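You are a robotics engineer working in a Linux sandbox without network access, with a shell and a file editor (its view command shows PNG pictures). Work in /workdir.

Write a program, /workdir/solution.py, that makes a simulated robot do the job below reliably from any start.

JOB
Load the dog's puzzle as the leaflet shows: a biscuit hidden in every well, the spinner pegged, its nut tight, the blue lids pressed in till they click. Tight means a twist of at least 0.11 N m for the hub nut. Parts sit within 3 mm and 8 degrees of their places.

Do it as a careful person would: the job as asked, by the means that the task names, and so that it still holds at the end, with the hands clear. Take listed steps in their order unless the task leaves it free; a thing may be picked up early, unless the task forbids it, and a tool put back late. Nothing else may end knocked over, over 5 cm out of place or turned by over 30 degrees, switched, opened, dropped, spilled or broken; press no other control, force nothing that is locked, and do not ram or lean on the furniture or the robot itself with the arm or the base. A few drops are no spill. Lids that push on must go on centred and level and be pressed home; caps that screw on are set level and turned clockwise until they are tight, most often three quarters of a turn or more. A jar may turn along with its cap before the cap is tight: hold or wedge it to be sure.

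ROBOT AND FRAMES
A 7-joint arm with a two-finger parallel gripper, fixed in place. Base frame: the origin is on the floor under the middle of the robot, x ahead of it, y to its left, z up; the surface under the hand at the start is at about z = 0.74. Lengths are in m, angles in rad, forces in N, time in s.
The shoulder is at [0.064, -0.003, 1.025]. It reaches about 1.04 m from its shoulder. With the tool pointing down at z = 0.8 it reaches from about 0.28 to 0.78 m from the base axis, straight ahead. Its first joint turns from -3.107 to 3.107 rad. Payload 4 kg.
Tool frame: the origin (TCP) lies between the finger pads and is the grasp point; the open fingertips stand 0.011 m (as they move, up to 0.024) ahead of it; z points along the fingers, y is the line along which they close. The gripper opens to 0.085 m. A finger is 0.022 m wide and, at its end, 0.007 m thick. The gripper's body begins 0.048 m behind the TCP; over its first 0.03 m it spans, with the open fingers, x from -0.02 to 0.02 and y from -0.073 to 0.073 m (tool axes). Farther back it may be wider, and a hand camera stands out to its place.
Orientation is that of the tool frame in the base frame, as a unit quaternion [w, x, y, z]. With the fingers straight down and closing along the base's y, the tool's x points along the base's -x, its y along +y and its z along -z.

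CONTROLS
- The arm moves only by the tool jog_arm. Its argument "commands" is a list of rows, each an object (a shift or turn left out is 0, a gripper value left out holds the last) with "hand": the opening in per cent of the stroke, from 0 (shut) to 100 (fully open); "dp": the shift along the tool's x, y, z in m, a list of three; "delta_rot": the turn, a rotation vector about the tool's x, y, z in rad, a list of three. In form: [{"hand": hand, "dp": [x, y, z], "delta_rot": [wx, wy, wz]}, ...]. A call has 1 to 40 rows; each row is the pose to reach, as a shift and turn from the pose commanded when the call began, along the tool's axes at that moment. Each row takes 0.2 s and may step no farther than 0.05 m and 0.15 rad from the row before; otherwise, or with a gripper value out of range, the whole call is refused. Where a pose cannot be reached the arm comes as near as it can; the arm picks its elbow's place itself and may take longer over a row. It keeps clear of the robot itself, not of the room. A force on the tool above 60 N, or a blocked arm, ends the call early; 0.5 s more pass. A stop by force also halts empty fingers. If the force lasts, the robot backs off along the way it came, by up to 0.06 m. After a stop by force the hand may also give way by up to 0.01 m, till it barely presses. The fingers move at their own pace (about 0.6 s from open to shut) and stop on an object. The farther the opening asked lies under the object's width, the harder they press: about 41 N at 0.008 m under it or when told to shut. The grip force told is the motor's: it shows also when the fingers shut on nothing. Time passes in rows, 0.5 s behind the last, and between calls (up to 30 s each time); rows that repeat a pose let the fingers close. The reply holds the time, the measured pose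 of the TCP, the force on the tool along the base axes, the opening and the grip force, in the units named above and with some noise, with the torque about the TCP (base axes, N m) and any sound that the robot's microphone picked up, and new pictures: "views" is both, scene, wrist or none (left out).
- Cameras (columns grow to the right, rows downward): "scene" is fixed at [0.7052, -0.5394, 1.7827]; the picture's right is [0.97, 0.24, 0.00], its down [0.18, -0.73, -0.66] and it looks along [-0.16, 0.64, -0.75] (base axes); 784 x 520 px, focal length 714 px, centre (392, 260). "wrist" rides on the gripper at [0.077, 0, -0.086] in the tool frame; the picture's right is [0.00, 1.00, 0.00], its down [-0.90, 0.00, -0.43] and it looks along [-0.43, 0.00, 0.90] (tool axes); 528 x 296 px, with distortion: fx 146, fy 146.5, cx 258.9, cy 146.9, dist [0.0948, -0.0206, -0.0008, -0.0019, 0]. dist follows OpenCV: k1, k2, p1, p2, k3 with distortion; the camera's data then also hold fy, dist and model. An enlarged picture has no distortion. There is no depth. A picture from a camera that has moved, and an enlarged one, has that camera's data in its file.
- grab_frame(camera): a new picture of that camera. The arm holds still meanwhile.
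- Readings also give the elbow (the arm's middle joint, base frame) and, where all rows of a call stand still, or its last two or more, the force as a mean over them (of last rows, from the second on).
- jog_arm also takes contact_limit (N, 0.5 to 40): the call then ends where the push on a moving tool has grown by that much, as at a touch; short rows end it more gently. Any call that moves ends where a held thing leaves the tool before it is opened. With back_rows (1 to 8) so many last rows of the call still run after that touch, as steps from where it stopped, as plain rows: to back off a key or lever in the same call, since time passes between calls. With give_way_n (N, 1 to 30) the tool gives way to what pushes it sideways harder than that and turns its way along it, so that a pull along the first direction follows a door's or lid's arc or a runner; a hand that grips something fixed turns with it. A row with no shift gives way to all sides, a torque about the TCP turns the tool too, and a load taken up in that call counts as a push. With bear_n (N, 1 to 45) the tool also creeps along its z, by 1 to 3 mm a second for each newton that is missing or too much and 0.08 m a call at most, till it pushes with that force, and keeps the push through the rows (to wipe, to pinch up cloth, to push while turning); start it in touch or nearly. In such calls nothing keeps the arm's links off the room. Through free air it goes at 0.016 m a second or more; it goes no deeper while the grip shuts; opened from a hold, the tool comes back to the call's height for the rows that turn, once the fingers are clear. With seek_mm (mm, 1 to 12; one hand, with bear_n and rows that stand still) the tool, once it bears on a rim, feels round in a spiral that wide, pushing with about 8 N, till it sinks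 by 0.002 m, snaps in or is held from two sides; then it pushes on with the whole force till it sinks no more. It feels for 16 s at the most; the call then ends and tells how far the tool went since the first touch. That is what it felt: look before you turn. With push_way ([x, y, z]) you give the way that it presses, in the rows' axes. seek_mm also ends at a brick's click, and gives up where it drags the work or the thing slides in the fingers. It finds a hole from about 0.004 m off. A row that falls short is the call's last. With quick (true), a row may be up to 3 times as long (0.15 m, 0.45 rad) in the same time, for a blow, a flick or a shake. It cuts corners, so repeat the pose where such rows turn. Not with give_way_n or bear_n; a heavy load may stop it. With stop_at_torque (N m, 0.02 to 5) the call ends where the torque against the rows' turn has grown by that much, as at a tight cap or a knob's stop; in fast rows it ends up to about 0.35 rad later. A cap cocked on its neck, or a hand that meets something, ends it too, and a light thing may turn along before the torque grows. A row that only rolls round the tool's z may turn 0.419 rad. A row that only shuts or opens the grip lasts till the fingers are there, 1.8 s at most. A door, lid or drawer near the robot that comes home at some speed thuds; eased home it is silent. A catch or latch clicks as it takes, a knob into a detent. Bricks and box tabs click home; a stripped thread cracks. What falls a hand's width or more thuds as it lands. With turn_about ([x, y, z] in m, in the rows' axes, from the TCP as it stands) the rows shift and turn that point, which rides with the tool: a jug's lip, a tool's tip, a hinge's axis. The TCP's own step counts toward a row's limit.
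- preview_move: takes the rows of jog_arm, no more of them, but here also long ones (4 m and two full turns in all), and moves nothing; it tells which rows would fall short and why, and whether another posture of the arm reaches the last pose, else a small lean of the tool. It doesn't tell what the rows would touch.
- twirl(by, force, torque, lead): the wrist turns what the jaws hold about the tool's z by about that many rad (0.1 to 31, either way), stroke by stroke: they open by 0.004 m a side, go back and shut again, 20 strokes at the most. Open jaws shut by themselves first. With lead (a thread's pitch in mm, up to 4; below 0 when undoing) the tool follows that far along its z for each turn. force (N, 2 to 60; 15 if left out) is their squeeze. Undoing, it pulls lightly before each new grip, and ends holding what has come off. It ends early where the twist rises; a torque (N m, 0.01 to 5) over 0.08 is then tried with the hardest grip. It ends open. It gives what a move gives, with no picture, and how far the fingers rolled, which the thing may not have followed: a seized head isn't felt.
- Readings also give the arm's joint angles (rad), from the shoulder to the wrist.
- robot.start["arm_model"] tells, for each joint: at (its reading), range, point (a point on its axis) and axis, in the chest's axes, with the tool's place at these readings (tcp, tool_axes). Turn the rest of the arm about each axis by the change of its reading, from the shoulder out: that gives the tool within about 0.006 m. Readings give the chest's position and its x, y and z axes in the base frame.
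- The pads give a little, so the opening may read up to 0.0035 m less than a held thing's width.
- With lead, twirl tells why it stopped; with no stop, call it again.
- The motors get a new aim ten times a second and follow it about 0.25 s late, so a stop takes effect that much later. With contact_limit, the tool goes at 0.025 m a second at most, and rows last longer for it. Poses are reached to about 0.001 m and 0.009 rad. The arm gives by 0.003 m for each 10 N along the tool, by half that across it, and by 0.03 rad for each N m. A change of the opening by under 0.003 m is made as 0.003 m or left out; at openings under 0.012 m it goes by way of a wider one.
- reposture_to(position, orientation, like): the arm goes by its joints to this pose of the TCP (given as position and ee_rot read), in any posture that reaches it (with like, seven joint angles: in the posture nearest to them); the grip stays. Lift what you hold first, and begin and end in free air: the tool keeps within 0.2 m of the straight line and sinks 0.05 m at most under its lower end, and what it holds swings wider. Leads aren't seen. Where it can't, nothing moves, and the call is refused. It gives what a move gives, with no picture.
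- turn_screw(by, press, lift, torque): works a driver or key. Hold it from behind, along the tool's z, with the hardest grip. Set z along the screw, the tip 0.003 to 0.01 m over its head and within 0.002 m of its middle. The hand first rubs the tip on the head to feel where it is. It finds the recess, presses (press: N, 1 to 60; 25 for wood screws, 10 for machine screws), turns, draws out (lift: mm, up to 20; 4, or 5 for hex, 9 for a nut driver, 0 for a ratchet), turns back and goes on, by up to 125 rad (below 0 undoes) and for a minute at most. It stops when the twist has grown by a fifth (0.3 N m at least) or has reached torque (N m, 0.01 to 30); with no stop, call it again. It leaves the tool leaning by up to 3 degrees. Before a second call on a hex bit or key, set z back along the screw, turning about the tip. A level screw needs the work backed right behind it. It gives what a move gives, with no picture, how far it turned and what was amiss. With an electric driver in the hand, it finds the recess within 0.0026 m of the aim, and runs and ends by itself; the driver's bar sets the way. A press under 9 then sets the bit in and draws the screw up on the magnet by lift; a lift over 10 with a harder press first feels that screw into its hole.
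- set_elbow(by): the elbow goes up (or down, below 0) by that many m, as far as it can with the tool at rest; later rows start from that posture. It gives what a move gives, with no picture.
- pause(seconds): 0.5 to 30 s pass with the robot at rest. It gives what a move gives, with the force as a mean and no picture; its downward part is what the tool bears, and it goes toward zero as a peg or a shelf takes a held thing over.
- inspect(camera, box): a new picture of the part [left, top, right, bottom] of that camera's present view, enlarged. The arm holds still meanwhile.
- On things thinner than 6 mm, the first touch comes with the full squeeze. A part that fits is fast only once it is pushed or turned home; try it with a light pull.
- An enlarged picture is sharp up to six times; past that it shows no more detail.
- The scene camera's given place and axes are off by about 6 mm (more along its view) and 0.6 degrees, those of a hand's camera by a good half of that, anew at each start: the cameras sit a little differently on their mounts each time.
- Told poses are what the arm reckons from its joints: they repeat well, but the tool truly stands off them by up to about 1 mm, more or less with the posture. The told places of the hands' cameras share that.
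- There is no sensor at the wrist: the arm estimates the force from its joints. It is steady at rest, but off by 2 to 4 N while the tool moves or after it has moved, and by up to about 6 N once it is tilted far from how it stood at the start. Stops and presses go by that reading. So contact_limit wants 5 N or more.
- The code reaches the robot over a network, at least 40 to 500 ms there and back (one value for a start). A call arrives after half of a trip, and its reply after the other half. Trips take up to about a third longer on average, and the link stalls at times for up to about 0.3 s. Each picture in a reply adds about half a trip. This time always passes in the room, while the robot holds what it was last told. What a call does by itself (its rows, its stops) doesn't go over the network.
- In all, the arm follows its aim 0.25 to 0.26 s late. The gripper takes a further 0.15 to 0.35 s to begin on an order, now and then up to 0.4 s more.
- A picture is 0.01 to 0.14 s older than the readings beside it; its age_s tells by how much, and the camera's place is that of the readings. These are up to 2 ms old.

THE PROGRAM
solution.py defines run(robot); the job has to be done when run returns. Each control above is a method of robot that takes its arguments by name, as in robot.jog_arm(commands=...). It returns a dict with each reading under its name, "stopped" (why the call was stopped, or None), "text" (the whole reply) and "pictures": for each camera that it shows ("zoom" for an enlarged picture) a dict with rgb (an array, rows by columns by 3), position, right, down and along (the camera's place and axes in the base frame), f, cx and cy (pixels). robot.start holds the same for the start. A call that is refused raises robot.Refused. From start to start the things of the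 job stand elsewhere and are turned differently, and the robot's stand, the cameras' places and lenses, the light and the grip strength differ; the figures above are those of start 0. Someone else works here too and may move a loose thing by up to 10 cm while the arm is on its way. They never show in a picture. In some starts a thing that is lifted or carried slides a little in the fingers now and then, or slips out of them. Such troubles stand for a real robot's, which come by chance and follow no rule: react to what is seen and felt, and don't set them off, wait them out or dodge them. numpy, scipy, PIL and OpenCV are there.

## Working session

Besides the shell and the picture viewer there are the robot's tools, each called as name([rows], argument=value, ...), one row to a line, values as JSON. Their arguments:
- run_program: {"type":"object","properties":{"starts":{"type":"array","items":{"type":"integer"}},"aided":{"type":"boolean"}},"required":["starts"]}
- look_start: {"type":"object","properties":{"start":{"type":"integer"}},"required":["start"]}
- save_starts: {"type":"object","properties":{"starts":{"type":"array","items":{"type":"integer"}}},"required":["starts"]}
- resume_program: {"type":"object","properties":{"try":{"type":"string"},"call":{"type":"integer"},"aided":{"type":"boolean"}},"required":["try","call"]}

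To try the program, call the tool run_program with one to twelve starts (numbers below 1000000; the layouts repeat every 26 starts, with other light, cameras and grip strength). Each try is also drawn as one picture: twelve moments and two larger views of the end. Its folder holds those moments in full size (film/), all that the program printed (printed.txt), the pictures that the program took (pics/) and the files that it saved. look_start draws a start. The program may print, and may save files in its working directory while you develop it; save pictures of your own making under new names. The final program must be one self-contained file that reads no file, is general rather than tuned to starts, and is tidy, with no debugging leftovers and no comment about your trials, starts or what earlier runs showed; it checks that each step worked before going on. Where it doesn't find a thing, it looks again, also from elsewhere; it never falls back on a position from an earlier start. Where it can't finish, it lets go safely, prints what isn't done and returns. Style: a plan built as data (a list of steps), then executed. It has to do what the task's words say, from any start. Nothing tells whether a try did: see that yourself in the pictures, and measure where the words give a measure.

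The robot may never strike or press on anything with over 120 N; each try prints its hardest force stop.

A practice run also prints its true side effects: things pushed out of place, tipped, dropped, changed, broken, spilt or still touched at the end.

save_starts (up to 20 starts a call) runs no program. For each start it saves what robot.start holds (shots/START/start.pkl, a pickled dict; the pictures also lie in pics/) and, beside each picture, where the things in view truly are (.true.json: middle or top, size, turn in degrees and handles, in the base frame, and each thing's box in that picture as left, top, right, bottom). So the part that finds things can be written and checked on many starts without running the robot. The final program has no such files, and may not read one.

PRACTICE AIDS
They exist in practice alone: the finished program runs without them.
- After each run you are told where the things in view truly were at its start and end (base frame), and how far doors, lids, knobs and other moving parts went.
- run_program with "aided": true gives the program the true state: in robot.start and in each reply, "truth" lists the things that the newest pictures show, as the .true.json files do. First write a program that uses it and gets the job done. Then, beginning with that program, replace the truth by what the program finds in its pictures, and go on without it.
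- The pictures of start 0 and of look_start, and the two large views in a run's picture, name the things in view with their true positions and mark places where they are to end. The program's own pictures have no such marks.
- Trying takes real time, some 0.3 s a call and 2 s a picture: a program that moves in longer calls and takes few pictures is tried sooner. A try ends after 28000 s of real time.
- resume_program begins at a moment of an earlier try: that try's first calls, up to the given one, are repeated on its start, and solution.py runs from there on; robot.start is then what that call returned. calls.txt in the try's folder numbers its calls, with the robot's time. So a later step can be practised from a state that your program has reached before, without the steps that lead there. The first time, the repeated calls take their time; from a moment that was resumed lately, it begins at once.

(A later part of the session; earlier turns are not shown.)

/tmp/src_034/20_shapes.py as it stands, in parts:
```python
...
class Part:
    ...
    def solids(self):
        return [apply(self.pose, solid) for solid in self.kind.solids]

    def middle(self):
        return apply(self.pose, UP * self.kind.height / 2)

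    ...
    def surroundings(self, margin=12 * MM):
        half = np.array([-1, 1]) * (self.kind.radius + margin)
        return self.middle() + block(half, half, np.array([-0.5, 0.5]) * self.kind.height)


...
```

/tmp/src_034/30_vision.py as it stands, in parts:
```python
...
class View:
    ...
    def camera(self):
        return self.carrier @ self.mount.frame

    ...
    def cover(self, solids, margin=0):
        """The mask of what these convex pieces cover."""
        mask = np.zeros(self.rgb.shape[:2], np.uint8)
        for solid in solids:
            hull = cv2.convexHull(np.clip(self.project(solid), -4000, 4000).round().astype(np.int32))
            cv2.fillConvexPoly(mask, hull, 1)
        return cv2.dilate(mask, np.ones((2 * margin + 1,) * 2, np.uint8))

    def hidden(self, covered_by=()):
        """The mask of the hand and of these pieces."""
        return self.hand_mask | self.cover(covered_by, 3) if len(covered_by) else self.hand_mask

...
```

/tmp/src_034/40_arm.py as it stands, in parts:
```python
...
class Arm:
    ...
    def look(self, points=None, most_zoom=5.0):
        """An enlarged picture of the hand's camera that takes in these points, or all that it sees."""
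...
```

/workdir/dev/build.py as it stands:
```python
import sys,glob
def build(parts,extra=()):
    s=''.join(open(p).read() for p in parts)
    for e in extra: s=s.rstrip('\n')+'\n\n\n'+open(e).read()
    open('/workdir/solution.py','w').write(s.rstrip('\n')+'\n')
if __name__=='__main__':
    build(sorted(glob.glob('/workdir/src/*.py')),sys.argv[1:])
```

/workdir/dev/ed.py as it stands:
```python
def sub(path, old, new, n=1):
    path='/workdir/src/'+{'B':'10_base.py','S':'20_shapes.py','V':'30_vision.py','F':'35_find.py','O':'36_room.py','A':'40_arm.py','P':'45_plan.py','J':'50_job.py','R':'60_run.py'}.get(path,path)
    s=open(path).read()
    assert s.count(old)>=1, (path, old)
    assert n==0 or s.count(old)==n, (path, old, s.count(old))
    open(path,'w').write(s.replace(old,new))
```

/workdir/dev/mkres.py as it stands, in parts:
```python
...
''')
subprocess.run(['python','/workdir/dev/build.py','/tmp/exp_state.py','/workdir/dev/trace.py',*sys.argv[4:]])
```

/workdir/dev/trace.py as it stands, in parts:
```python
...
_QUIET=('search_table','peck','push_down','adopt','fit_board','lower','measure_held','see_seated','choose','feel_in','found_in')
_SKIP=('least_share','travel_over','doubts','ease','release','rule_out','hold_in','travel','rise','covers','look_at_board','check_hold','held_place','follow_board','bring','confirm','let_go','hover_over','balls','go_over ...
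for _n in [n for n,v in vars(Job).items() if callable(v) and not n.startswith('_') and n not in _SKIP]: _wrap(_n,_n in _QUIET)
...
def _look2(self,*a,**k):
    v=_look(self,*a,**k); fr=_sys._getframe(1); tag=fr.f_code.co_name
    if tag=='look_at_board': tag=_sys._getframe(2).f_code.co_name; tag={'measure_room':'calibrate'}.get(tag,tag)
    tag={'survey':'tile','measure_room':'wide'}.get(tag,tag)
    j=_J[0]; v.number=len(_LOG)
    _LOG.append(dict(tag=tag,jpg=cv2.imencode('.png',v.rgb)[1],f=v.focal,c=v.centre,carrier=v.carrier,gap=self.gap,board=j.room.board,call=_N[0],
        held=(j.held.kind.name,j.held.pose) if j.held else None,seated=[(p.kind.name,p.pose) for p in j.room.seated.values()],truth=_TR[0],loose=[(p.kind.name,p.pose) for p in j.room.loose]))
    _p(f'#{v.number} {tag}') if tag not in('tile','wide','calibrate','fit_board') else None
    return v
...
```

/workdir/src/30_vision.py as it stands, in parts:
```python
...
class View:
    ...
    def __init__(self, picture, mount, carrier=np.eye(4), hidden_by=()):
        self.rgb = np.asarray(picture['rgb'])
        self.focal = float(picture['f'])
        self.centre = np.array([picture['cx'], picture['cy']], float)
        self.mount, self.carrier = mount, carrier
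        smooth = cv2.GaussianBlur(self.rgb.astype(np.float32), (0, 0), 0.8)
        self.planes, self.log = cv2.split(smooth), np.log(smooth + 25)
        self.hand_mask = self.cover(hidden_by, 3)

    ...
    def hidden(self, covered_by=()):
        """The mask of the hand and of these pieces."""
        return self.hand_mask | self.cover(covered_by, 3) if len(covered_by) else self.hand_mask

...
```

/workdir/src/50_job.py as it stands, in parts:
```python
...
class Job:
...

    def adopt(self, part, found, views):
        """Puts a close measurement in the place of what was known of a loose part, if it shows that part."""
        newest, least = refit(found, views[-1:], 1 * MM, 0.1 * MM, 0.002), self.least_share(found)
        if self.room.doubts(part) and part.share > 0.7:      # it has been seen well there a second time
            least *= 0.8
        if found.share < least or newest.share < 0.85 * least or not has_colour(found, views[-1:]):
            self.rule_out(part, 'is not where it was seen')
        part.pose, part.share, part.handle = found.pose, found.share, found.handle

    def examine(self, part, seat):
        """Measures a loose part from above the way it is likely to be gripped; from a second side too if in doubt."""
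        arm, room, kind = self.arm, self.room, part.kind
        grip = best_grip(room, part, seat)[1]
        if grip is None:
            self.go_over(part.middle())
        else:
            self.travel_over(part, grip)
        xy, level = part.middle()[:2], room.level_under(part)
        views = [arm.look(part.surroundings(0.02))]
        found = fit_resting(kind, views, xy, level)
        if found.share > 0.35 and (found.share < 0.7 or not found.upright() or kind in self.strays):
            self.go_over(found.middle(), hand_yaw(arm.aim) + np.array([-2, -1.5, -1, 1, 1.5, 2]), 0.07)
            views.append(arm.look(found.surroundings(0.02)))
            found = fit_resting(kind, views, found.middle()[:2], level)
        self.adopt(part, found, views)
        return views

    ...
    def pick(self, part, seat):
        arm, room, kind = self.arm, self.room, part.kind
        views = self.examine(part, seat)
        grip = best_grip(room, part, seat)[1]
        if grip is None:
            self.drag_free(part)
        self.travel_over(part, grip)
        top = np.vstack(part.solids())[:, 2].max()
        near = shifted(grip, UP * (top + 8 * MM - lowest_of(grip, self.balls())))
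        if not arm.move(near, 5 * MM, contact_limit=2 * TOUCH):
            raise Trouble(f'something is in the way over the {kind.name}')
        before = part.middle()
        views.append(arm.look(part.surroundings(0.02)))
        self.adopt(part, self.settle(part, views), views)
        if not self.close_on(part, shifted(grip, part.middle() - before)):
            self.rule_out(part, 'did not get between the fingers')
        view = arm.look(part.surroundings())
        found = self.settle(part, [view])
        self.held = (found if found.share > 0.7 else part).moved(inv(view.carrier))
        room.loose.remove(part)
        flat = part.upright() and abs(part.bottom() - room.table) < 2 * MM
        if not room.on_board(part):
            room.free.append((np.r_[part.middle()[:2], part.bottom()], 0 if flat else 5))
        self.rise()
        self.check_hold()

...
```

```bash
cd /workdir; grep -E 'PRINT|adopt|rejected|held \[|set_down' runs/038_start76/trace.txt | cut -c1-150 | head -40
```

```text
    adopt <peg [703.  -32.8 772.7] [-82.5  99.2  47.4] 0.93> true-est [ 1.3  0.8 -1.3] tilt 121
PRINT peg the spinner: the peg was dragged away from where it could not be gripped
    adopt <peg [707.2 -32.9 746.6] [-61.4  64.5  70.4] 0.85> true-est [0.7 0.7 0.4] tilt 82
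PRINT peg the spinner: the peg was dragged away from where it could not be gripped
    adopt <peg [714.  -43.6 746.7] [-59.7  66.2  68.5] 0.91> true-est [0.9 0.4 0.5] tilt 82
    adopt <peg [713.7 -43.5 746.1] [-58.2  67.6  70.7] 0.93> true-est [1.2 0.3 0.9] tilt 82
  held [20.  -0.2 47.1] [ -59.6    3.4 -165.4] gap 0.0205 lean 0.75
  set_down t=713 call=83
    adopt <peg [703.3  44.4 740.7] [ 0. -0.  0.] 1.00> true-est [ 0.7  0.6 -0.2] tilt 0
    adopt <peg [703.3  44.  740. ] [ 0. -0. -0.] 1.00> true-est [0.7 1.  0.5] tilt 0
  held [-0.3  0.1 53.5] [ 0.1 -0.1  9.7] gap 0.0209 lean 0.0
PRINT stopped as asked
```

```bash
cd /workdir; grep -E '^ *<nut' runs/037_start62/trace.txt | cut -c1-110 | sort | awk '{print}' | head -20; grep -n hand_mask src/*.py dev/*.py | cut -c1-140; python - <<'EOF'
exec(open('dev/ed.py').read())
sub('V','''        self.hand_mask = self.cover(hidden_by, 3)''','''        self.blind = self.cover(hidden_by, 3)''')
sub('V','''        """The mask of the hand and of these pieces."""
        return self.hand_mask | self.cover(covered_by, 3) if len(covered_by) else self.hand_mask''','''        """The mask of what is in the way in any case, such as the hand, and of these pieces."""
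        return self.blind | self.cover(covered_by, 3) if len(covered_by) else self.blind''')
sub('J','''    def adopt(self, part, found, views):''','''    def look_at(self, part):
        """A picture of a loose part, in which the neighbours that stand in front of it are masked."""
        view = self.arm.look(part.surroundings(0.02))
        eye = view.camera()[:3, 3]
        neighbours = [other for other in self.room.loose if other.share > 0.6 and 0.025 < norm(other.middle() - part.middle()) < 0.1
                      and norm(other.middle() - eye) < norm(part.middle() - eye)]
        view.blind = view.hidden([solid for other in neighbours for solid in other.solids()])
        return view

    def adopt(self, part, found, views):''')
sub('J','''        views = [arm.look(part.surroundings(0.02))]
        found = fit_resting''','''        views = [self.look_at(part)]
        found = fit_resting''')
sub('J','''            views.append(arm.look(found.surroundings(0.02)))''','''            views.append(self.look_at(found))''')
sub('J','''        views.append(arm.look(part.surroundings(0.02)))
        self.adopt''','''        views.append(self.look_at(part))
        self.adopt''')
s=open('dev/trace.py').read()
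s=s.replace("    tag={'survey'","    if tag=='look_at': tag=_sys._getframe(2).f_code.co_name\n    tag={'survey'").replace("_SKIP=('least_share',","_SKIP=('look_at','least_share',")
open('dev/trace.py','w').write(s)
EOF
python dev/mkres.py 035_start62 299 'screw the nut'
```

```text
          <nut [ 596.3 -144.4  739.7] [-0.   0.  46.6] 0.44> true-est [-146.3  304.4   -0.2] tilt 180
          <nut [ 703.6 -116.8  742.9] [12.5 38.8 14.6] 0.57> true-est [-259.   277.8   -1.3] tilt 180
          <nut [ 776.3 -183.7  742.1] [24.6 -9.7 50.5] 0.57> true-est [-326.6  347.3   -1.8] tilt 180
          <nut [343.9 108.4 739.7] [-0.   0.  40.6] 0.45> true-est [106.1  51.6  -0.2] tilt 180
          <nut [402.8  46.9 760.3] [-99.4 123.6  22.4] 0.58> true-est [ 46.4 109.5  -4.6] tilt 180
          <nut [450.  159.2 756.8] [   8.7 -179.8    0. ] 0.85> true-est [ 0.   0.8 -0.3] tilt 180
          <nut [450.  159.6 756.5] [  15.3 -179.4   -0. ] 0.91> true-est [-0.   0.4 -0. ] tilt 180
          <nut [450.2 159.3 756.7] [  11.3 -179.6    0. ] 0.88> true-est [-0.2  0.7 -0.2] tilt 180
          <nut [450.2 159.4 756.4] [-15.  179.4   0. ] 0.91> true-est [-0.2  0.6  0.1] tilt 180
          <nut [450.2 159.4 756.5] [  15.  -179.4   -0. ] 0.92> true-est [-0.2  0.6 -0. ] tilt 180
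          <nut [450.3 159.1 756.9] [-10.8 179.7   0. ] 0.88> true-est [-0.3  0.9 -0.4] tilt 180
          <nut [450.3 159.5 756.3] [-16.  179.3  -0. ] 0.92> true-est [-0.3  0.5  0.2] tilt 180
          <nut [450.4 158.9 756.7] [  10.2 -179.7   -0. ] 0.87> true-est [-0.4  1.1 -0.2] tilt 180
          <nut [450.5 159.2 756.8] [-95.8 152.4   0. ] 0.88> true-est [-0.5  0.8 -0.3] tilt 180
          <nut [488.6 -14.1 753.2] [ 96.8  46.3 -96.7] 0.73> true-est [-33.3 180.7  -5.2] tilt 180
          <nut [867.9  30.7 753.5] [ 67.6  69.9 -67.7] 0.59> true-est [-418.2  137.8   -5.6] tilt 180
src/30_vision.py:29:        self.hand_mask = self.cover(hidden_by, 3)
src/30_vision.py:58:        return self.hand_mask | self.cover(covered_by, 3) if len(covered_by) else self.hand_mask
resume at call 299 screw the nut on tight
```

resume_program(try="035_start62", call=299, aided=true)

```text
start 62: the program ran to its end; ended at 1051 s after 126 calls; force stops 0; side effects: none; picture: runs/039_start62/film.png
truly, at the start (base frame, m): dog puzzle board middle [0.504, 0.271, 0.774], turned -43.0 degrees; dog biscuit middle [0.361, 0.391, 0.752], turned -139.0 degrees; dog biscuit middle [0.24, 0.51, 0.747], turned -161.0 degrees; dog biscuit middle [0.251, 0.279, 0.747], turned 31.0 degrees; dog biscuit middle [0.483, 0.511, 0.747], turned -56.0 degrees; dog biscuit middle [0.37, 0.583, 0.747], turned -46.0 degrees; dog biscuit middle [0.401, 0.459, 0.753], turned -39.0 degrees; dog biscuit middle [0.149, 0.395, 0.747], turned -163.0 degrees; spinner lid middle [0.783, 0.164, 0.752], turned -7.0 degrees; lock peg middle [0.581, -0.042, 0.761], turned -6.0 degrees; square slider middle [0.41, 0.162, 0.755], turned -126.0 degrees; square slider middle [0.677, -0.033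, 0.755], turned -141.0 degrees; hub nut middle [0.468, 0.056, 0.748], turned -140.0 degrees; pop lid middle [0.634, 0.133, 0.755], turned 26.0 degrees; pop lid middle [0.342, 0.205, 0.755], turned -56.0 degrees; pop lid middle [0.595, 0.056, 0.755], turned -87.0 degrees
truly, at the end (base frame, m): dog puzzle board middle [0.504, 0.271, 0.774], turned -43.0 degrees; dog biscuit middle [0.361, 0.391, 0.752], turned -139.0 degrees; dog biscuit middle [0.24, 0.51, 0.747], turned -161.0 degrees; dog biscuit middle [0.251, 0.279, 0.747], turned 31.0 degrees; dog biscuit middle [0.483, 0.511, 0.747], turned -56.0 degrees; dog biscuit middle [0.149, 0.395, 0.747], turned -163.0 degrees; spinner lid middle [0.452, 0.32, 0.787], turned -43.0 degrees; lock peg middle [0.426, 0.292, 0.779], turned 53.0 degrees; square slider middle [0.409, 0.162, 0.756], turned -124.0 degrees; square slider middle [0.677, -0.033, 0.755], turned -141.0 degrees; hub nut middle [0.452, 0.32, 0.808], turned 0.0 degrees; pop lid middle [0.634, 0.133, 0.755], turned 26.0 degrees; pop lid middle [0.342, 0.205, 0.755], turned -56.0 degrees; pop lid middle [0.595, 0.056, 0.755], turned -87.0 degrees; serving slate middle [0.304, 0.446, 0.743], turned -45.0 degrees; leaflet middle [0.685, 0.513, 0.873], turned -48.0 degrees
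PRINT stopped as asked
```

```bash
cd /workdir; grep -E 'PRINT|adopt|rejected|held \[|set_down' runs/039_start62/trace.txt | cut -c1-150 | head -40
```

```text
    adopt <nut [450.5 159.3 757.3] [   9.9 -179.7   -0. ] 0.78> true-est [-0.5  0.7 -0.8] tilt 180
    adopt <nut [450.6 159.9 757.1] [   9.7 -178.2   -0.7] 0.84> true-est [-0.3  0.1 -0.6] tilt 180
  held [ 0.6  0.1 14.3] [164.9 -23.8 -53.6] gap 0.0292 lean 0.6
  set_down t=672 call=39
    adopt <nut [370.6 565.9 753.9] [-109.    27.1  109.5] 0.66> true-est [-0.2  0.8  1. ] tilt 90
    adopt <nut [370.5 566.5 753.9] [-108.    20.9  106.6] 0.76> true-est [-0.1  0.3  0.9] tilt 90
  held [10.9  0.1 15.4] [-120.9    9.2 -126.7] gap 0.0296 lean 0.0
  set_down t=758 call=71
    adopt <nut [379.6 575.6 740.4] [-0.   0.  79.7] 0.82> true-est [-0.6  0.4 -0.9] tilt 0
    adopt <nut [380.  575.8 739.7] [-0.   0.  79.5] 0.84> true-est [-1.   0.2 -0.2] tilt 0
  held [ 0.1  0.  29.1] [ -0.    0.3 -19.6] gap 0.0296 lean 0.0
PRINT stopped as asked
```

```bash
cd /workdir; ls runs | tail -3; grep -c look_at src/50_job.py; ls runs | sed 's/.*start//' | sort -nu | tr '\n' ' '; cp -r src /tmp/src_040; python dev/build.py dev/trace.py; grep -c HOOK solution.py; python -c "import ast;ast.parse(open('/workdir/solution.py').read())"
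```

```text
037_start62
038_start76
039_start62
9
0 1 2 3 4 5 6 7 8 9 10 11 13 14 15 16 17 18 19 20 21 22 23 24 25 26 27 29 31 33 35 38 43 51 52 53 55 57 62 64 68 71 73 76 77 80 0
```

run_program(starts=[104,105,106,107,108,109,110,111,112,113,121,129])

```text
start 104: the program ran to its end; ended at 894 s after 477 calls; force stops 0; side effects: none; picture: runs/040_start104/film.png
truly, at the start (base frame, m): dog puzzle board middle [0.543, 0.39, 0.774], turned 140.0 degrees; dog biscuit middle [0.174, 0.429, 0.747], turned 36.0 degrees; dog biscuit middle [0.412, 0.284, 0.747], turned 138.0 degrees; dog biscuit middle [0.378, 0.496, 0.751], turned -134.0 degrees; dog biscuit middle [0.234, 0.412, 0.747], turned 149.0 degrees; dog biscuit middle [0.251, 0.503, 0.753], turned 18.0 degrees; dog biscuit middle [0.379, 0.635, 0.753], turned 10.0 degrees; dog biscuit middle [0.42, 0.345, 0.747], turned -129.0 degrees; spinner lid middle [0.797, 0.258, 0.752], turned 150.0 degrees; lock peg middle [0.49, 0.253, 0.761], turned -168.0 degrees; square slider middle [0.354, 0.384, 0.755], turned -117.0 degrees; square slider middle [0.649, 0.148, 0.755], turned 168.0 degrees; hub nut middle [0.563, 0.134, 0.748], turned -145.0 degrees; pop lid middle [0.354, 0.252, 0.755], turned -84.0 degrees; pop lid middle [0.264, 0.36, 0.755], turned 42.0 degrees; pop lid middle [0.582, 0.002, 0.755], turned -130.0 degrees
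truly, at the end (base frame, m): dog puzzle board middle [0.544, 0.389, 0.774], turned 140.0 degrees; spinner lid middle [0.599, 0.343, 0.787], turned 140.0 degrees; lock peg middle [0.623, 0.372, 0.779], turned -169.0 degrees; square slider middle [0.438, 0.427, 0.782], turned -130.0 degrees; square slider middle [0.499, 0.376, 0.782], turned -130.0 degrees; hub nut middle [0.599, 0.343, 0.808], turned -129.0 degrees; pop lid middle [0.484, 0.492, 0.782], turned -75.0 degrees; pop lid middle [0.52, 0.462, 0.782], turned 33.0 degrees; pop lid middle [0.556, 0.432, 0.782], turned -91.0 degrees; leaflet middle [0.659, 0.583, 0.873], turned -44.0 degrees; serving slate middle [0.321, 0.543, 0.743], turned -55.0 degrees
PRINT put a biscuit into lid well 2: the biscuit is not where it was seen
PRINT The puzzle is loaded.

start 105: the program ran to its end; ended at 944 s after 502 calls; force stops 0; side effects: none; picture: runs/040_start105/film.png
truly, at the start (base frame, m): dog puzzle board middle [0.612, 0.21, 0.774], turned -91.0 degrees; dog biscuit middle [0.404, 0.23, 0.747], turned -44.0 degrees; dog biscuit middle [0.421, 0.477, 0.753], turned -41.0 degrees; dog biscuit middle [0.445, 0.316, 0.747], turned 168.0 degrees; dog biscuit middle [0.408, 0.389, 0.747], turned 164.0 degrees; dog biscuit middle [0.72, 0.502, 0.747], turned 73.0 degrees; dog biscuit middle [0.476, 0.612, 0.747], turned -168.0 degrees; dog biscuit middle [0.692, 0.583, 0.747], turned 147.0 degrees; spinner lid middle [0.606, -0.042, 0.752], turned -30.0 degrees; lock peg middle [0.409, 0.048, 0.761], turned -152.0 degrees; square slider middle [0.383, 0.124, 0.755], turned -103.0 degrees; square slider middle [0.413, -0.063, 0.755], turned 100.0 degrees; hub nut middle [0.752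, -0.012, 0.748], turned -80.0 degrees; pop lid middle [0.486, 0.389, 0.755], turned 150.0 degrees; pop lid middle [0.48, 0.24, 0.755], turned 56.0 degrees; pop lid middle [0.486, 0.142, 0.755], turned -87.0 degrees
truly, at the end (base frame, m): dog puzzle board middle [0.612, 0.21, 0.774], turned -91.0 degrees; spinner lid middle [0.614, 0.282, 0.787], turned -91.0 degrees; lock peg middle [0.576, 0.283, 0.779], turned -133.0 degrees; square slider middle [0.651, 0.106, 0.782], turned -91.0 degrees; square slider middle [0.652, 0.184, 0.782], turned 88.0 degrees; hub nut middle [0.614, 0.282, 0.808], turned 51.0 degrees; pop lid middle [0.572, 0.193, 0.782], turned 128.0 degrees; pop lid middle [0.571, 0.146, 0.782], turned 64.0 degrees; pop lid middle [0.57, 0.099, 0.782], turned -68.0 degrees; leaflet middle [0.849, 0.244, 0.873], turned -92.0 degrees
PRINT The puzzle is loaded.

start 106: the program ran to its end; ended at 1005 s after 499 calls; force stops 0; side effects: none; picture: runs/040_start106/film.png
truly, at the start (base frame, m): dog puzzle board middle [0.61, 0.322, 0.774], turned -38.0 degrees; dog biscuit middle [0.291, 0.509, 0.747], turned 37.0 degrees; dog biscuit middle [0.264, 0.43, 0.752], turned -119.0 degrees; dog biscuit middle [0.324, 0.3, 0.747], turned 44.0 degrees; dog biscuit middle [0.529, 0.205, 0.747], turned 137.0 degrees; dog biscuit middle [0.277, 0.324, 0.747], turned 1.0 degrees; dog biscuit middle [0.376, 0.474, 0.753], turned 126.0 degrees; dog biscuit middle [0.39, 0.415, 0.753], turned 22.0 degrees; spinner lid middle [0.862, 0.212, 0.752], turned -18.0 degrees; lock peg middle [0.445, 0.224, 0.761], turned 4.0 degrees; square slider middle [0.673, -0.003, 0.755], turned -6.0 degrees; square slider middle [0.733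, 0.117, 0.755], turned 43.0 degrees; hub nut middle [0.602, 0.057, 0.748], turned -128.0 degrees; pop lid middle [0.399, 0.272, 0.755], turned -97.0 degrees; pop lid middle [0.502, 0.146, 0.755], turned -29.0 degrees; pop lid middle [0.692, -0.088, 0.755], turned 160.0 degrees
truly, at the end (base frame, m): dog puzzle board middle [0.611, 0.322, 0.774], turned -38.0 degrees; spinner lid middle [0.553, 0.366, 0.787], turned -37.0 degrees; lock peg middle [0.53, 0.336, 0.779], turned -4.0 degrees; square slider middle [0.719, 0.29, 0.782], turned 53.0 degrees; square slider middle [0.656, 0.338, 0.782], turned 53.0 degrees; hub nut middle [0.554, 0.366, 0.808], turned -94.0 degrees; pop lid middle [0.675, 0.222, 0.782], turned -124.0 degrees; pop lid middle [0.638, 0.251, 0.782], turned -35.0 degrees; pop lid middle [0.601, 0.28, 0.782], turned -159.0 degrees; serving slate middle [0.375, 0.445, 0.743], turned -45.0 degrees; leaflet middle [0.729, 0.523, 0.873], turned -47.0 degrees
PRINT The puzzle is loaded.

start 107: the program ran to its end; ended at 1201 s after 510 calls; force stops 0; side effects: none; picture: runs/040_start107/film.png
truly, at the start (base frame, m): dog puzzle board middle [0.628, 0.444, 0.774], turned -39.0 degrees; dog biscuit middle [0.554, 0.655, 0.747], turned -30.0 degrees; dog biscuit middle [0.382, 0.618, 0.753], turned -15.0 degrees; dog biscuit middle [0.321, 0.461, 0.753], turned 161.0 degrees; dog biscuit middle [0.43, 0.74, 0.747], turned 24.0 degrees; dog biscuit middle [0.532, 0.331, 0.747], turned -11.0 degrees; dog biscuit middle [0.213, 0.519, 0.747], turned 138.0 degrees; dog biscuit middle [0.339, 0.508, 0.753], turned -44.0 degrees; spinner lid middle [0.845, 0.313, 0.752], turned 156.0 degrees; lock peg middle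 [0.388, 0.363, 0.761], turned -170.0 degrees; square slider middle [0.642, 0.139, 0.755], turned -1.0 degrees; square slider middle [0.686, 0.085, 0.755], turned 40.0 degrees; hub nut middle [0.493, 0.218, 0.748], turned -140.0 degrees; pop lid middle [0.418, 0.412, 0.755], turned -16.0 degrees; pop lid middle [0.7, 0.186, 0.755], turned -71.0 degrees; pop lid middle [0.575, 0.181, 0.755], turned 22.0 degrees
truly, at the end (base frame, m): dog puzzle board middle [0.628, 0.444, 0.774], turned -39.0 degrees; spinner lid middle [0.572, 0.489, 0.787], turned -39.0 degrees; lock peg middle [0.549, 0.46, 0.779], turned -178.0 degrees; square slider middle [0.733, 0.41, 0.782], turned 51.0 degrees; square slider middle [0.674, 0.459, 0.782], turned 51.0 degrees; hub nut middle [0.573, 0.489, 0.808], turned -167.0 degrees; pop lid middle [0.653, 0.372, 0.782], turned -17.0 degrees; pop lid middle [0.69, 0.342, 0.782], turned -80.0 degrees; pop lid middle [0.617, 0.402, 0.782], turned 34.0 degrees; serving slate middle [0.366, 0.572, 0.743], turned -45.0 degrees
PRINT The puzzle is loaded.

start 108: the program ran to its end; ended at 1030 s after 497 calls; force stops 0; side effects: none; picture: runs/040_start108/film.png
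truly, at the start (base frame, m): dog puzzle board middle [0.591, 0.298, 0.774], turned -46.0 degrees; dog biscuit middle [0.644, 0.414, 0.747], turned 78.0 degrees; dog biscuit middle [0.202, 0.416, 0.747], turned -165.0 degrees; dog biscuit middle [0.419, 0.394, 0.752], turned -24.0 degrees; dog biscuit middle [0.406, 0.287, 0.747], turned 126.0 degrees; dog biscuit middle [0.316, 0.508, 0.747], turned -165.0 degrees; dog biscuit middle [0.515, 0.547, 0.747], turned 167.0 degrees; dog biscuit middle [0.295, 0.297, 0.747], turned -101.0 degrees; spinner lid middle [0.814, 0.16, 0.752], turned 142.0 degrees; lock peg middle [0.582, 0.031, 0.761], turned -24.0 degrees; square slider middle [0.701, 0.087, 0.755], turned -80.0 degrees; square slider middle [0.589, 0.109, 0.755], turned -40.0 degrees; hub nut middle [0.483, 0.129, 0.748], turned 111.0 degrees; pop lid middle [0.356, 0.267, 0.755], turned 50.0 degrees; pop lid middle [0.435, 0.164, 0.755], turned -48.0 degrees; pop lid middle [0.538, 0.157, 0.755], turned 156.0 degrees
truly, at the end (base frame, m): dog puzzle board middle [0.591, 0.299, 0.774], turned -46.0 degrees; spinner lid middle [0.54, 0.35, 0.787], turned -45.0 degrees; lock peg middle [0.513, 0.324, 0.779], turned 10.0 degrees; square slider middle [0.637, 0.308, 0.782], turned -45.0 degrees; square slider middle [0.693, 0.251, 0.782], turned -46.0 degrees; hub nut middle [0.541, 0.35, 0.808], turned 139.0 degrees; pop lid middle [0.575, 0.258, 0.782], turned 36.0 degrees; pop lid middle [0.608, 0.224, 0.782], turned -67.0 degrees; pop lid middle [0.64, 0.19, 0.782], turned 140.0 degrees; serving slate middle [0.375, 0.445, 0.743], turned -45.0 degrees; leaflet middle [0.748, 0.515, 0.873], turned -45.0 degrees
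PRINT put a biscuit into lid well 3: the biscuit is not where it was seen
PRINT The puzzle is loaded.

start 109: the program ran to its end; ended at 1021 s after 537 calls; force stops 0; side effects: none; picture: runs/040_start109/film.png
truly, at the start (base frame, m): dog puzzle board middle [0.512, 0.332, 0.774], turned -51.0 degrees; dog biscuit middle [0.352, 0.233, 0.747], turned -154.0 degrees; dog biscuit middle [0.438, 0.521, 0.747], turned 114.0 degrees; dog biscuit middle [0.169, 0.366, 0.747], turned 105.0 degrees; dog biscuit middle [0.237, 0.383, 0.753], turned -177.0 degrees; dog biscuit middle [0.222, 0.507, 0.747], turned -154.0 degrees; dog biscuit middle [0.391, 0.619, 0.747], turned 11.0 degrees; dog biscuit middle [0.445, 0.651, 0.747], turned -100.0 degrees; spinner lid middle [0.838, 0.198, 0.752], turned 125.0 degrees; lock peg middle [0.615, -0.123, 0.761], turned -104.0 degrees; square slider middle [0.697, 0.132, 0.755], turned 110.0 degrees; square slider middle [0.674, -0.025, 0.755], turned 111.0 degrees; hub nut middle [0.778, 0.071, 0.748], turned 151.0 degrees; pop lid middle [0.381, 0.127, 0.755], turned 178.0 degrees; pop lid middle [0.52, 0.057, 0.755], turned 134.0 degrees; pop lid middle [0.49, 0.145, 0.755], turned -179.0 degrees
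truly, at the end (base frame, m): dog puzzle board middle [0.512, 0.332, 0.774], turned -51.0 degrees; spinner lid middle [0.467, 0.388, 0.787], turned -53.0 degrees; lock peg middle [0.437, 0.365, 0.779], turned -46.0 degrees; square slider middle [0.559, 0.338, 0.782], turned 129.0 degrees; square slider middle [0.609, 0.276, 0.782], turned 129.0 degrees; hub nut middle [0.467, 0.388, 0.808], turned 83.0 degrees; pop lid middle [0.492, 0.293, 0.782], turned -162.0 degrees; pop lid middle [0.522, 0.257, 0.782], turned 128.0 degrees; pop lid middle [0.551, 0.22, 0.782], turned 162.0 degrees; serving slate middle [0.304, 0.445, 0.743], turned -45.0 degrees; leaflet middle [0.684, 0.49, 0.873], turned -40.0 degrees
PRINT put a biscuit into track well 1: the biscuit is not where it was seen
PRINT The puzzle is loaded.

start 110: the program ran to its end; ended at 1149 s after 513 calls; force stops 0; side effects: none; picture: runs/040_start110/film.png
truly, at the start (base frame, m): dog puzzle board middle [0.591, 0.384, 0.774], turned -40.0 degrees; dog biscuit middle [0.398, 0.596, 0.753], turned -88.0 degrees; dog biscuit middle [0.391, 0.682, 0.747], turned -78.0 degrees; dog biscuit middle [0.408, 0.363, 0.747], turned 94.0 degrees; dog biscuit middle [0.258, 0.459, 0.751], turned -39.0 degrees; dog biscuit middle [0.376, 0.274, 0.747], turned -41.0 degrees; dog biscuit middle [0.354, 0.635, 0.747], turned 175.0 degrees; dog biscuit middle [0.344, 0.489, 0.753], turned -75.0 degrees; spinner lid middle [0.816, 0.19, 0.752], turned -166.0 degrees; lock peg middle [0.502, 0.194, 0.761], turned -102.0 degrees; square slider middle [0.536, 0.241, 0.755], turned 38.0 degrees; square slider middle [0.47, 0.282, 0.755], turned -108.0 degrees; hub nut middle [0.627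, 0.156, 0.748], turned 89.0 degrees; pop lid middle [0.427, 0.218, 0.755], turned 78.0 degrees; pop lid middle [0.347, 0.339, 0.755], turned 125.0 degrees; pop lid middle [0.547, 0.118, 0.755], turned -44.0 degrees
truly, at the end (base frame, m): dog puzzle board middle [0.591, 0.385, 0.774], turned -40.0 degrees; spinner lid middle [0.535, 0.431, 0.787], turned -40.0 degrees; lock peg middle [0.511, 0.402, 0.779], turned -91.0 degrees; square slider middle [0.698, 0.349, 0.782], turned 50.0 degrees; square slider middle [0.636, 0.4, 0.782], turned -130.0 degrees; hub nut middle [0.536, 0.431, 0.808], turned 112.0 degrees; pop lid middle [0.579, 0.342, 0.782], turned 77.0 degrees; pop lid middle [0.616, 0.312, 0.782], turned 96.0 degrees; pop lid middle [0.652, 0.282, 0.782], turned -43.0 degrees; serving slate middle [0.375, 0.516, 0.743], turned -45.0 degrees; leaflet middle [0.703, 0.595, 0.873], turned -42.0 degrees
PRINT put a biscuit into lid well 3: the biscuit is not where it was seen
PRINT The puzzle is loaded.

start 111: the program ran to its end; ended at 1090 s after 483 calls; force stops 0; side effects: none; picture: runs/040_start111/film.png
truly, at the start (base frame, m): dog puzzle board middle [0.657, 0.093, 0.774], turned -82.0 degrees; dog biscuit middle [0.423, 0.405, 0.747], turned -125.0 degrees; dog biscuit middle [0.426, 0.349, 0.747], turned 138.0 degrees; dog biscuit middle [0.612, 0.305, 0.753], turned 51.0 degrees; dog biscuit middle [0.735, 0.388, 0.747], turned -112.0 degrees; dog biscuit middle [0.743, 0.318, 0.747], turned -143.0 degrees; dog biscuit middle [0.543, 0.442, 0.747], turned -159.0 degrees; dog biscuit middle [0.438, 0.235, 0.747], turned 169.0 degrees; spinner lid middle [0.705, -0.216, 0.752], turned 1.0 degrees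; lock peg middle [0.499, -0.094, 0.761], turned 95.0 degrees; square slider middle [0.481, 0.011, 0.755], turned -127.0 degrees; square slider middle [0.457, -0.147, 0.755], turned 161.0 degrees; hub nut middle [0.523, 0.136, 0.748], turned 14.0 degrees; pop lid middle [0.505, 0.23, 0.755], turned -177.0 degrees; pop lid middle [0.455, 0.128, 0.755], turned 153.0 degrees; pop lid middle [0.801, -0.103, 0.755], turned 110.0 degrees
truly, at the end (base frame, m): dog puzzle board middle [0.657, 0.093, 0.774], turned -82.0 degrees; spinner lid middle [0.647, 0.165, 0.787], turned -81.0 degrees; lock peg middle [0.61, 0.159, 0.779], turned 123.0 degrees; square slider middle [0.711, -0.004, 0.782], turned -172.0 degrees; square slider middle [0.701, 0.074, 0.782], turned -172.0 degrees; hub nut middle [0.647, 0.164, 0.808], turned 9.0 degrees; pop lid middle [0.62, 0.07, 0.782], turned 162.0 degrees; pop lid middle [0.634, -0.023, 0.782], turned 102.0 degrees; pop lid middle [0.627, 0.023, 0.782], turned 128.0 degrees; serving slate middle [0.58, 0.35, 0.743], turned -90.0 degrees; leaflet middle [0.891, 0.199, 0.873], turned -94.0 degrees
PRINT The puzzle is loaded.

start 112: the program ran to its end; ended at 1144 s after 560 calls; force stops 0; side effects: none; picture: runs/040_start112/film.png
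truly, at the start (base frame, m): dog puzzle board middle [0.461, 0.363, 0.774], turned -41.0 degrees; dog biscuit middle [0.375, 0.577, 0.747], turned 46.0 degrees; dog biscuit middle [0.264, 0.321, 0.747], turned -166.0 degrees; dog biscuit middle [0.21, 0.341, 0.747], turned 73.0 degrees; dog biscuit middle [0.046, 0.47, 0.747], turned 56.0 degrees; dog biscuit middle [0.256, 0.443, 0.752], turned -177.0 degrees; dog biscuit middle [0.238, 0.649, 0.747], turned 13.0 degrees; dog biscuit middle [0.188, 0.405, 0.753], turned -149.0 degrees; spinner lid middle [0.711, 0.203, 0.752], turned -135.0 degrees; lock peg middle [0.5, 0.092, 0.761], turned 138.0 degrees; square slider middle [0.56, 0.069, 0.755], turned 130.0 degrees; square slider middle [0.538, -0.009, 0.755], turned 36.0 degrees; hub nut middle [0.339, 0.166, 0.748], turned -150.0 degrees; pop lid middle [0.266, 0.242, 0.755], turned -125.0 degrees; pop lid middle [0.419, 0.218, 0.755], turned -51.0 degrees; pop lid middle [0.451, 0.141, 0.755], turned -142.0 degrees
truly, at the end (base frame, m): dog puzzle board middle [0.461, 0.363, 0.774], turned -41.0 degrees; spinner lid middle [0.406, 0.41, 0.787], turned -41.0 degrees; lock peg middle [0.382, 0.381, 0.779], turned 176.0 degrees; square slider middle [0.566, 0.325, 0.782], turned 140.0 degrees; square slider middle [0.507, 0.377, 0.782], turned 49.0 degrees; hub nut middle [0.407, 0.41, 0.808], turned -125.0 degrees; pop lid middle [0.449, 0.321, 0.782], turned -135.0 degrees; pop lid middle [0.484, 0.29, 0.782], turned -69.0 degrees; pop lid middle [0.52, 0.259, 0.782], turned -154.0 degrees; serving slate middle [0.233, 0.516, 0.743], turned -45.0 degrees
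PRINT check again: cover track well 1 with a slider: the slider is not in its seat
PRINT cover track well 1 with a slider: no slider is to be seen
PRINT The puzzle is loaded.

start 113: the program ran to its end; ended at 1146 s after 581 calls; force stops 0; side effects: none; picture: runs/040_start113/film.png
truly, at the start (base frame, m): dog puzzle board middle [0.689, 0.138, 0.774], turned -87.0 degrees; dog biscuit middle [0.68, 0.464, 0.753], turned 154.0 degrees; dog biscuit middle [0.691, 0.514, 0.747], turned -170.0 degrees; dog biscuit middle [0.574, 0.456, 0.753], turned -166.0 degrees; dog biscuit middle [0.781, 0.32, 0.752], turned 73.0 degrees; dog biscuit middle [0.636, 0.352, 0.753], turned 67.0 degrees; dog biscuit middle [0.463, 0.487, 0.747], turned 27.0 degrees; dog biscuit middle [0.79, 0.456, 0.751], turned 159.0 degrees; spinner lid middle [0.748, -0.121, 0.752], turned -52.0 degrees; lock peg middle [0.485, -0.132, 0.761], turned -49.0 degrees; square slider middle [0.545, 0.105, 0.755], turned -9.0 degrees; square slider middle [0.576, -0.086, 0.755], turned -84.0 degrees; hub nut middle [0.63, -0.215, 0.748], turned -151.0 degrees; pop lid middle [0.504, 0.326, 0.755], turned 40.0 degrees; pop lid middle [0.498, -0.003, 0.755], turned -105.0 degrees; pop lid middle [0.478, 0.092, 0.755], turned -29.0 degrees
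truly, at the end (base frame, m): dog puzzle board middle [0.69, 0.138, 0.774], turned -87.0 degrees; spinner lid middle [0.686, 0.21, 0.787], turned -87.0 degrees; lock peg middle [0.649, 0.208, 0.779], turned -16.0 degrees; square slider middle [0.735, 0.035, 0.782], turned 3.0 degrees; square slider middle [0.731, 0.115, 0.782], turned -87.0 degrees; hub nut middle [0.686, 0.21, 0.808], turned -155.0 degrees; pop lid middle [0.653, 0.071, 0.782], turned 2.0 degrees; pop lid middle [0.655, 0.024, 0.782], turned -102.0 degrees; pop lid middle [0.65, 0.118, 0.782], turned -27.0 degrees
PRINT put a biscuit into track well 2: the biscuit can not be set in as it is held
PRINT The puzzle is loaded.

start 121: the program ran to its end; ended at 977 s after 461 calls; force stops 0; side effects: none; picture: runs/040_start121/film.png
truly, at the start (base frame, m): dog puzzle board middle [0.516, 0.375, 0.774], turned -45.0 degrees; dog biscuit middle [0.399, 0.17, 0.747], turned -6.0 degrees; dog biscuit middle [0.264, 0.608, 0.753], turned 116.0 degrees; dog biscuit middle [0.308, 0.636, 0.753], turned 9.0 degrees; dog biscuit middle [0.306, 0.277, 0.747], turned 57.0 degrees; dog biscuit middle [0.313, 0.504, 0.753], turned 129.0 degrees; dog biscuit middle [0.376, 0.51, 0.747], turned 61.0 degrees; dog biscuit middle [0.459, 0.574, 0.747], turned -8.0 degrees; spinner lid middle [0.738, 0.241, 0.752], turned 144.0 degrees; lock peg middle [0.488, 0.218, 0.761], turned 79.0 degrees; square slider middle [0.533, 0.185, 0.755], turned 140.0 degrees; square slider middle [0.632, 0.067, 0.755], turned -6.0 degrees; hub nut middle [0.552, 0.123, 0.748], turned 115.0 degrees; pop lid middle [0.384, 0.286, 0.755], turned 123.0 degrees; pop lid middle [0.319, 0.361, 0.755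], turned 18.0 degrees; pop lid middle [0.657, 0.135, 0.755], turned 139.0 degrees
truly, at the end (base frame, m): dog puzzle board middle [0.516, 0.375, 0.774], turned -45.0 degrees; spinner lid middle [0.465, 0.427, 0.787], turned -44.0 degrees; lock peg middle [0.438, 0.399, 0.779], turned 94.0 degrees; square slider middle [0.618, 0.33, 0.782], turned 135.0 degrees; square slider middle [0.563, 0.385, 0.782], turned 45.0 degrees; hub nut middle [0.465, 0.426, 0.808], turned -162.0 degrees; pop lid middle [0.567, 0.268, 0.782], turned 87.0 degrees; pop lid middle [0.5, 0.334, 0.782], turned 3.0 degrees; pop lid middle [0.533, 0.301, 0.782], turned 136.0 degrees; serving slate middle [0.259, 0.535, 0.743], turned -47.0 degrees
PRINT The puzzle is loaded.

start 129: the program ran to its end; ended at 1188 s after 582 calls; force stops 0; side effects: none; picture: runs/040_start129/film.png
truly, at the start (base frame, m): dog puzzle board middle [0.47, 0.502, 0.774], turned -48.0 degrees; dog biscuit middle [0.156, 0.554, 0.747], turned -123.0 degrees; dog biscuit middle [0.331, 0.783, 0.751], turned -146.0 degrees; dog biscuit middle [0.159, 0.703, 0.747], turned -155.0 degrees; dog biscuit middle [0.339, 0.866, 0.747], turned -35.0 degrees; dog biscuit middle [0.325, 0.733, 0.753], turned -47.0 degrees; dog biscuit middle [0.073, 0.609, 0.747], turned -175.0 degrees; dog biscuit middle [0.213, 0.602, 0.753], turned -147.0 degrees; spinner lid middle [0.709, 0.39, 0.752], turned 116.0 degrees; lock peg middle [0.477, 0.215, 0.761], turned -101.0 degrees; square slider middle [0.393, 0.359, 0.755], turned -76.0 degrees; square slider middle [0.565, 0.181, 0.755], turned -153.0 degrees; hub nut middle [0.552, 0.318, 0.748], turned -146.0 degrees; pop lid middle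 [0.329, 0.433, 0.755], turned 178.0 degrees; pop lid middle [0.224, 0.493, 0.755], turned -92.0 degrees; pop lid middle [0.598, 0.271, 0.755], turned -97.0 degrees
truly, at the end (base frame, m): dog puzzle board middle [0.47, 0.503, 0.774], turned -48.0 degrees; spinner lid middle [0.421, 0.556, 0.787], turned -47.0 degrees; lock peg middle [0.393, 0.531, 0.779], turned -68.0 degrees; square slider middle [0.516, 0.511, 0.782], turned -48.0 degrees; square slider middle [0.57, 0.452, 0.782], turned -137.0 degrees; hub nut middle [0.422, 0.556, 0.808], turned -74.0 degrees; pop lid middle [0.452, 0.462, 0.782], turned 169.0 degrees; pop lid middle [0.483, 0.428, 0.782], turned -81.0 degrees; pop lid middle [0.515, 0.393, 0.782], turned -126.0 degrees; serving slate middle [0.289, 0.658, 0.743], turned -39.0 degrees
inner has slipped out of the fingers
PRINT put a biscuit into lid well 2: the biscuit is not where it was seen
PRINT put a biscuit into lid well 3: no biscuit is to be seen
PRINT The puzzle is loaded.
```

```bash
cd /workdir; cat runs/040_start112/printed.txt | cut -c1-200; for r in runs/040_*; do echo "== $r: tight=$(grep -c 'torque asked for' $r/trace.txt) snaps=$(grep -c -E 'heard.*(snap|click)' $r/trace.txt) thuds=$(grep -c thud $r/trace.txt) $(grep 'see_seated -> <slider' $r/trace.txt | tail -2 | sed 's/.*slider//' | tr '\n' ' ')"; done; n=$(grep -n 'the slider is not in its seat' runs/040_start112/trace.txt | head -1 | cut -d: -f1); sed -n "$((n-14)),$((n+30))p" runs/040_start112/trace.txt | cut -c1-160
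```

```text
PRINT check again: cover track well 1 with a slider: the slider is not in its seat
PRINT cover track well 1 with a slider: no slider is to be seen
PRINT The puzzle is loaded.
== runs/040_start104: tight=1 snaps=3 thuds=0  [24.8 40.3 -5.6] [-0.   0.1  0.1] 0.88>   [105.3  40.1  -7. ] [ 0.   0.  89.8] 0.62>  
== runs/040_start105: tight=1 snaps=3 thuds=0  [25.8 40.3 -8.6] [ 0.1  0.  89.7] 0.96>   [103.6  39.9  -4.7] [-0.1 -0.   0.6] 0.84>  
== runs/040_start106: tight=1 snaps=3 thuds=0  [25.3 39.9 -4.5] [ 0.   0.  90.4] 0.99>   [105.4  40.4  -6.9] [0.1 0.  0.3] 0.75>  
== runs/040_start107: tight=1 snaps=3 thuds=0  [25.1 39.9 -5.8] [-0.  -0.  -0.8] 0.59>   [102.6  40.2  -6.9] [0.1 0.  0.1] 0.83>  
== runs/040_start108: tight=1 snaps=3 thuds=0  [25.  40.3 -6.7] [-0.  -0.   0.1] 0.58>   [105.5  40.1  -5.9] [ 0.1 -0.1  0.5] 0.84>  
== runs/040_start109: tight=1 snaps=3 thuds=0  [25.3 40.5 -9.2] [-0.  -0.  90.7] 0.76>   [105.1  39.9  -4.8] [-0.  -0.1 90.3] 0.95>  
== runs/040_start110: tight=1 snaps=3 thuds=0  [25.3 40.4 -7.7] [0.  0.  0.3] 0.60>   [105.2  39.9  -5.9] [ 0.1 -0.1 90.6] 0.83>  
== runs/040_start111: tight=1 snaps=3 thuds=0  [25.5 40.2 -8.8] [ 0.  -0.   0.7] 0.64>   [104.9  39.2  -5.1] [ 0.1 -0.1  0.5] 0.83>  
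== runs/040_start112: tight=1 snaps=3 thuds=0  [25.1 40.2 -5.9] [ 0.  -0.  89.9] 0.57>   [104.9  39.8  -4.5] [0.2 0.  0.7] 0.99>  
== runs/040_start113: tight=1 snaps=3 thuds=0  [25.7 40.6 -8.8] [-0.   0.   0.2] 0.64>   [105.3  39.9  -6. ] [-0.1 -0.1  0.3] 0.77>  
== runs/040_start121: tight=1 snaps=3 thuds=0  [25.7 40.  -3.6] [-0.  -0.  89.8] 0.94>   [105.4  40.   -5. ] [-0.  -0.1 90.4] 0.95>  
== runs/040_start129: tight=1 snaps=3 thuds=0  [25.4 40.5 -8.5] [-0.  -0.1 90.2] 0.81>   [105.3  40.3  -6. ] [ 0.  -0.1  0.3] 0.71>  
      peck [0. 0.] [112.4 -39.7  -3.7] [ 0.2  0.2 30. ] F [-1.1 -2.4  0.2]
    feel_in -> True
  set_in -> True
  ! 489 jog_arm {'bear_n': 15} F [-3.6, -4.0, 13.3] gap 0.0173   
  ! 490 jog_arm {'bear_n': 25} F [-7.0, -5.8, 20.0] gap 0.0173   heard: snap
    #128 shares [0.992]
  fit_board [ 0.1 -0.3 -0. ] [-0.  0.  0.]
  #129 see_seated
see_seated -> <peg [-71.8 -38.2 -14.7] [ 0.  0. -0.] 0.96> 
    #130 shares [1.]
  fit_board [-0.2  0.2  0. ] [ 0.  0. -0.]
  #131 see_seated
see_seated -> None 
lose <slider [506.  376.9 774. ] [  0.    0.  -40.8] 1.00> is not in its seat
PRINT check again: cover track well 1 with a slider: the slider is not in its seat
recover t=1033 call=501
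place slider@(25.5, 40) t=1033 call=501
      #132 shares [0.814]
    fit_board [0.1 0.  0. ] [ 0.  0. -0.]
    #133 see_seated
  see_seated -> None 
    search_near <slider [506.  376.9 774. ] [  0.    0.  -40.8] 1.00> t=1033 call=503
      #134 search_near
      #135 search_near
      search_board_top slider t=1049 call=510
        #136 search_board_top
        #137 search_board_top
        #138 search_board_top
          #139 shares [0.823]
        fit_board [-0.2 -0.1 -0. ] [-0.  0.  0.]
    survey [1] t=1064 call=520
      search_board_top slider t=1098 call=538
        #152 search_board_top
        #153 search_board_top
        #154 search_board_top
          #155 shares [0.819]
        fit_board [ 0.1 -0.2 -0. ] [-0.  0.  0.]
PRINT cover track well 1 with a slider: no slider is to be seen
recover t=1116 call=548
place slider@(25.5, 40) t=1116 call=548
      #156 shares [0.805]
    fit_board [-0.1  0.1  0. ] [ 0.  0. -0.]
    #157 see_seated
  see_seated -> <slider [25.1 40.2 -5.4] [ 0.1  0.  -0.1] 0.57> 
    #158 shares [1.]
```

```bash
cd /workdir; for r in 104 108 109 110 129; do echo == $r; grep -E -B5 'PRINT.*(not where|to be seen|slipped)' runs/040_start$r/trace.txt | grep -E 'choose|rejected|PRINT|lose|!' | cut -c1-170; done; echo == 113; n=$(grep -n 'can not be set in' runs/040_start113/trace.txt | head -1 | cut -d: -f1); sed -n "$((n-14)),$((n+24))p" runs/040_start113/trace.txt | cut -c1-160
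```

```text
== 104
    rejected <biscuit [378.1 495.8 740.1] [ 0.  0. -0.] 0.21> colour True 
PRINT put a biscuit into lid well 2: the biscuit is not where it was seen
== 108
  choose -> <biscuit [419.4 393.6 741.3] [0. 0. 0.] 0.48>
    rejected <biscuit [417.9 394.7 739.6] [ 0.  0. -0.] 0.31> colour True 
PRINT put a biscuit into lid well 3: the biscuit is not where it was seen
== 109
    rejected <biscuit [236.6 381.5 746.3] [ 0.  0. -0.] 0.51> colour False 
PRINT put a biscuit into track well 1: the biscuit is not where it was seen
== 110
    rejected <biscuit [398.4 595.7 746.3] [0. 0. 0.] 0.47> colour False 
PRINT put a biscuit into lid well 3: the biscuit is not where it was seen
== 129
    rejected <biscuit [156.2 553.1 740.1] [-0.  0. -0.] 0.39> colour True 
PRINT put a biscuit into spinner well 1: the biscuit is not where it was seen
    ! 133 jog_arm {} F [-0.1, 0.2, -0.9] gap 0.0224 [243.1 101.5   2.4] [  0.1  -0.3 164.2] [S] stopped in row 5: the held thing left the tool; the commanded pose is now 
    lose <spinner [707.9 389.9 776.2] [ -0.   -0.3 116.3] 0.88> has slipped out of the fingers
PRINT put the spinner on its stud: the spinner has slipped out of the fingers
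  choose -> <biscuit [338.3 865.3 739.9] [-0.  0. -0.] 0.71>
    rejected <biscuit [339.5 865.6 730. ] [ 0. -0.  0.] 0.27> colour False 
PRINT put a biscuit into lid well 2: the biscuit is not where it was seen
PRINT put a biscuit into lid well 3: no biscuit is to be seen
== 113
  choose -> <biscuit [574.5 457.1 744.3] [ 0.  0. -0.] 0.57>
  pick <biscuit [574.5 457.1 744.3] [ 0.  0. -0.] 0.57> [734.5  35.6 774.7] [  0.    0.  -87.2] t=573 call=237
    #68 examine
    adopt <biscuit [573.3 458.2 742.6] [ 0. -0.  0.] 0.72> 
    #69 pick
    adopt <biscuit [572.9 459.1 740.1] [ 0. -0.  0.] 0.62> 
    lower True off [-0.2  0.3 -0.8] [ 0.2  0.  -0.1] part 
    #70 pick
  held [ 4.   0.8 30.8] [ -4.7   7.6 -59.8] gap 0.0231 lean 0.15
  set_in biscuit@(104.5, 40) t=600 call=251
    REFUSED reposture_to it found no way there; nothing moved
      #71 measure_held
      slide [ 1.9 -2.1  6. ] [0.2 0.1 0. ] 0.97
    measure_held -> False [ 5.9  0.2 24.5] [ -4.5   7.4 -59.8] 0.97 
PRINT put a biscuit into track well 2: the biscuit can not be set in as it is held
recover t=617 call=257
  set_down t=617 call=257
      #72 measure_held
      slide [ 0.  -0.1  0.1] [-0.1 -0.1  0. ] 0.99
    measure_held -> True [ 5.9  0.2 24.4] [ -4.6   7.4 -59.8] 0.99 
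    lower True off [-0.3  0.2 -1. ] [0.  0.1 0.2] part [ 260.  -218.   -33.5] [ -0.4   0.2 146.9]
place biscuit@(104.5, 40) t=636 call=264
  choose -> <biscuit [ 484.4 -132.4  740.1] [0. 0. 0.] 1.00>
  pick <biscuit [ 484.4 -132.4  740.1] [0. 0. 0.] 1.00> [734.5  35.6 774.7] [  0.    0.  -87.2] t=636 call=264
    #73 examine
    adopt <biscuit [ 484.3 -131.9  739.3] [-0. -0.  0.] 0.81> 
    #74 pick
    adopt <biscuit [ 484.3 -132.3  740. ] [-0. -0.  0.] 0.72> 
    lower True off [-0.1  0.3  0.3] [ 0.  -0.  -0.2] part 
    #75 pick
  held [-0.2  0.2 27.3] [  0.   -0.1 -19.8] gap 0.0239 lean 0.0
  set_in biscuit@(104.5, 40) t=655 call=275
      #76 measure_held
      slide [-0.2  0.1 -0.2] [0.  0.1 0. ] 0.93
    measure_held -> True [-0.3  0.2 27.4] [  0.   -0.1 -19.8] 0.87 
      #77 shares [0.93]
    fit_board [-0.1 -0.1  0. ] [0. 0. 0.]
    lower True off [ 0.  -0.  -0.1] [-0.1 -0.1  0.2] part [104.5  40.   -0.9] [ -0.2  -0.  109.8]
  set_in -> True
```

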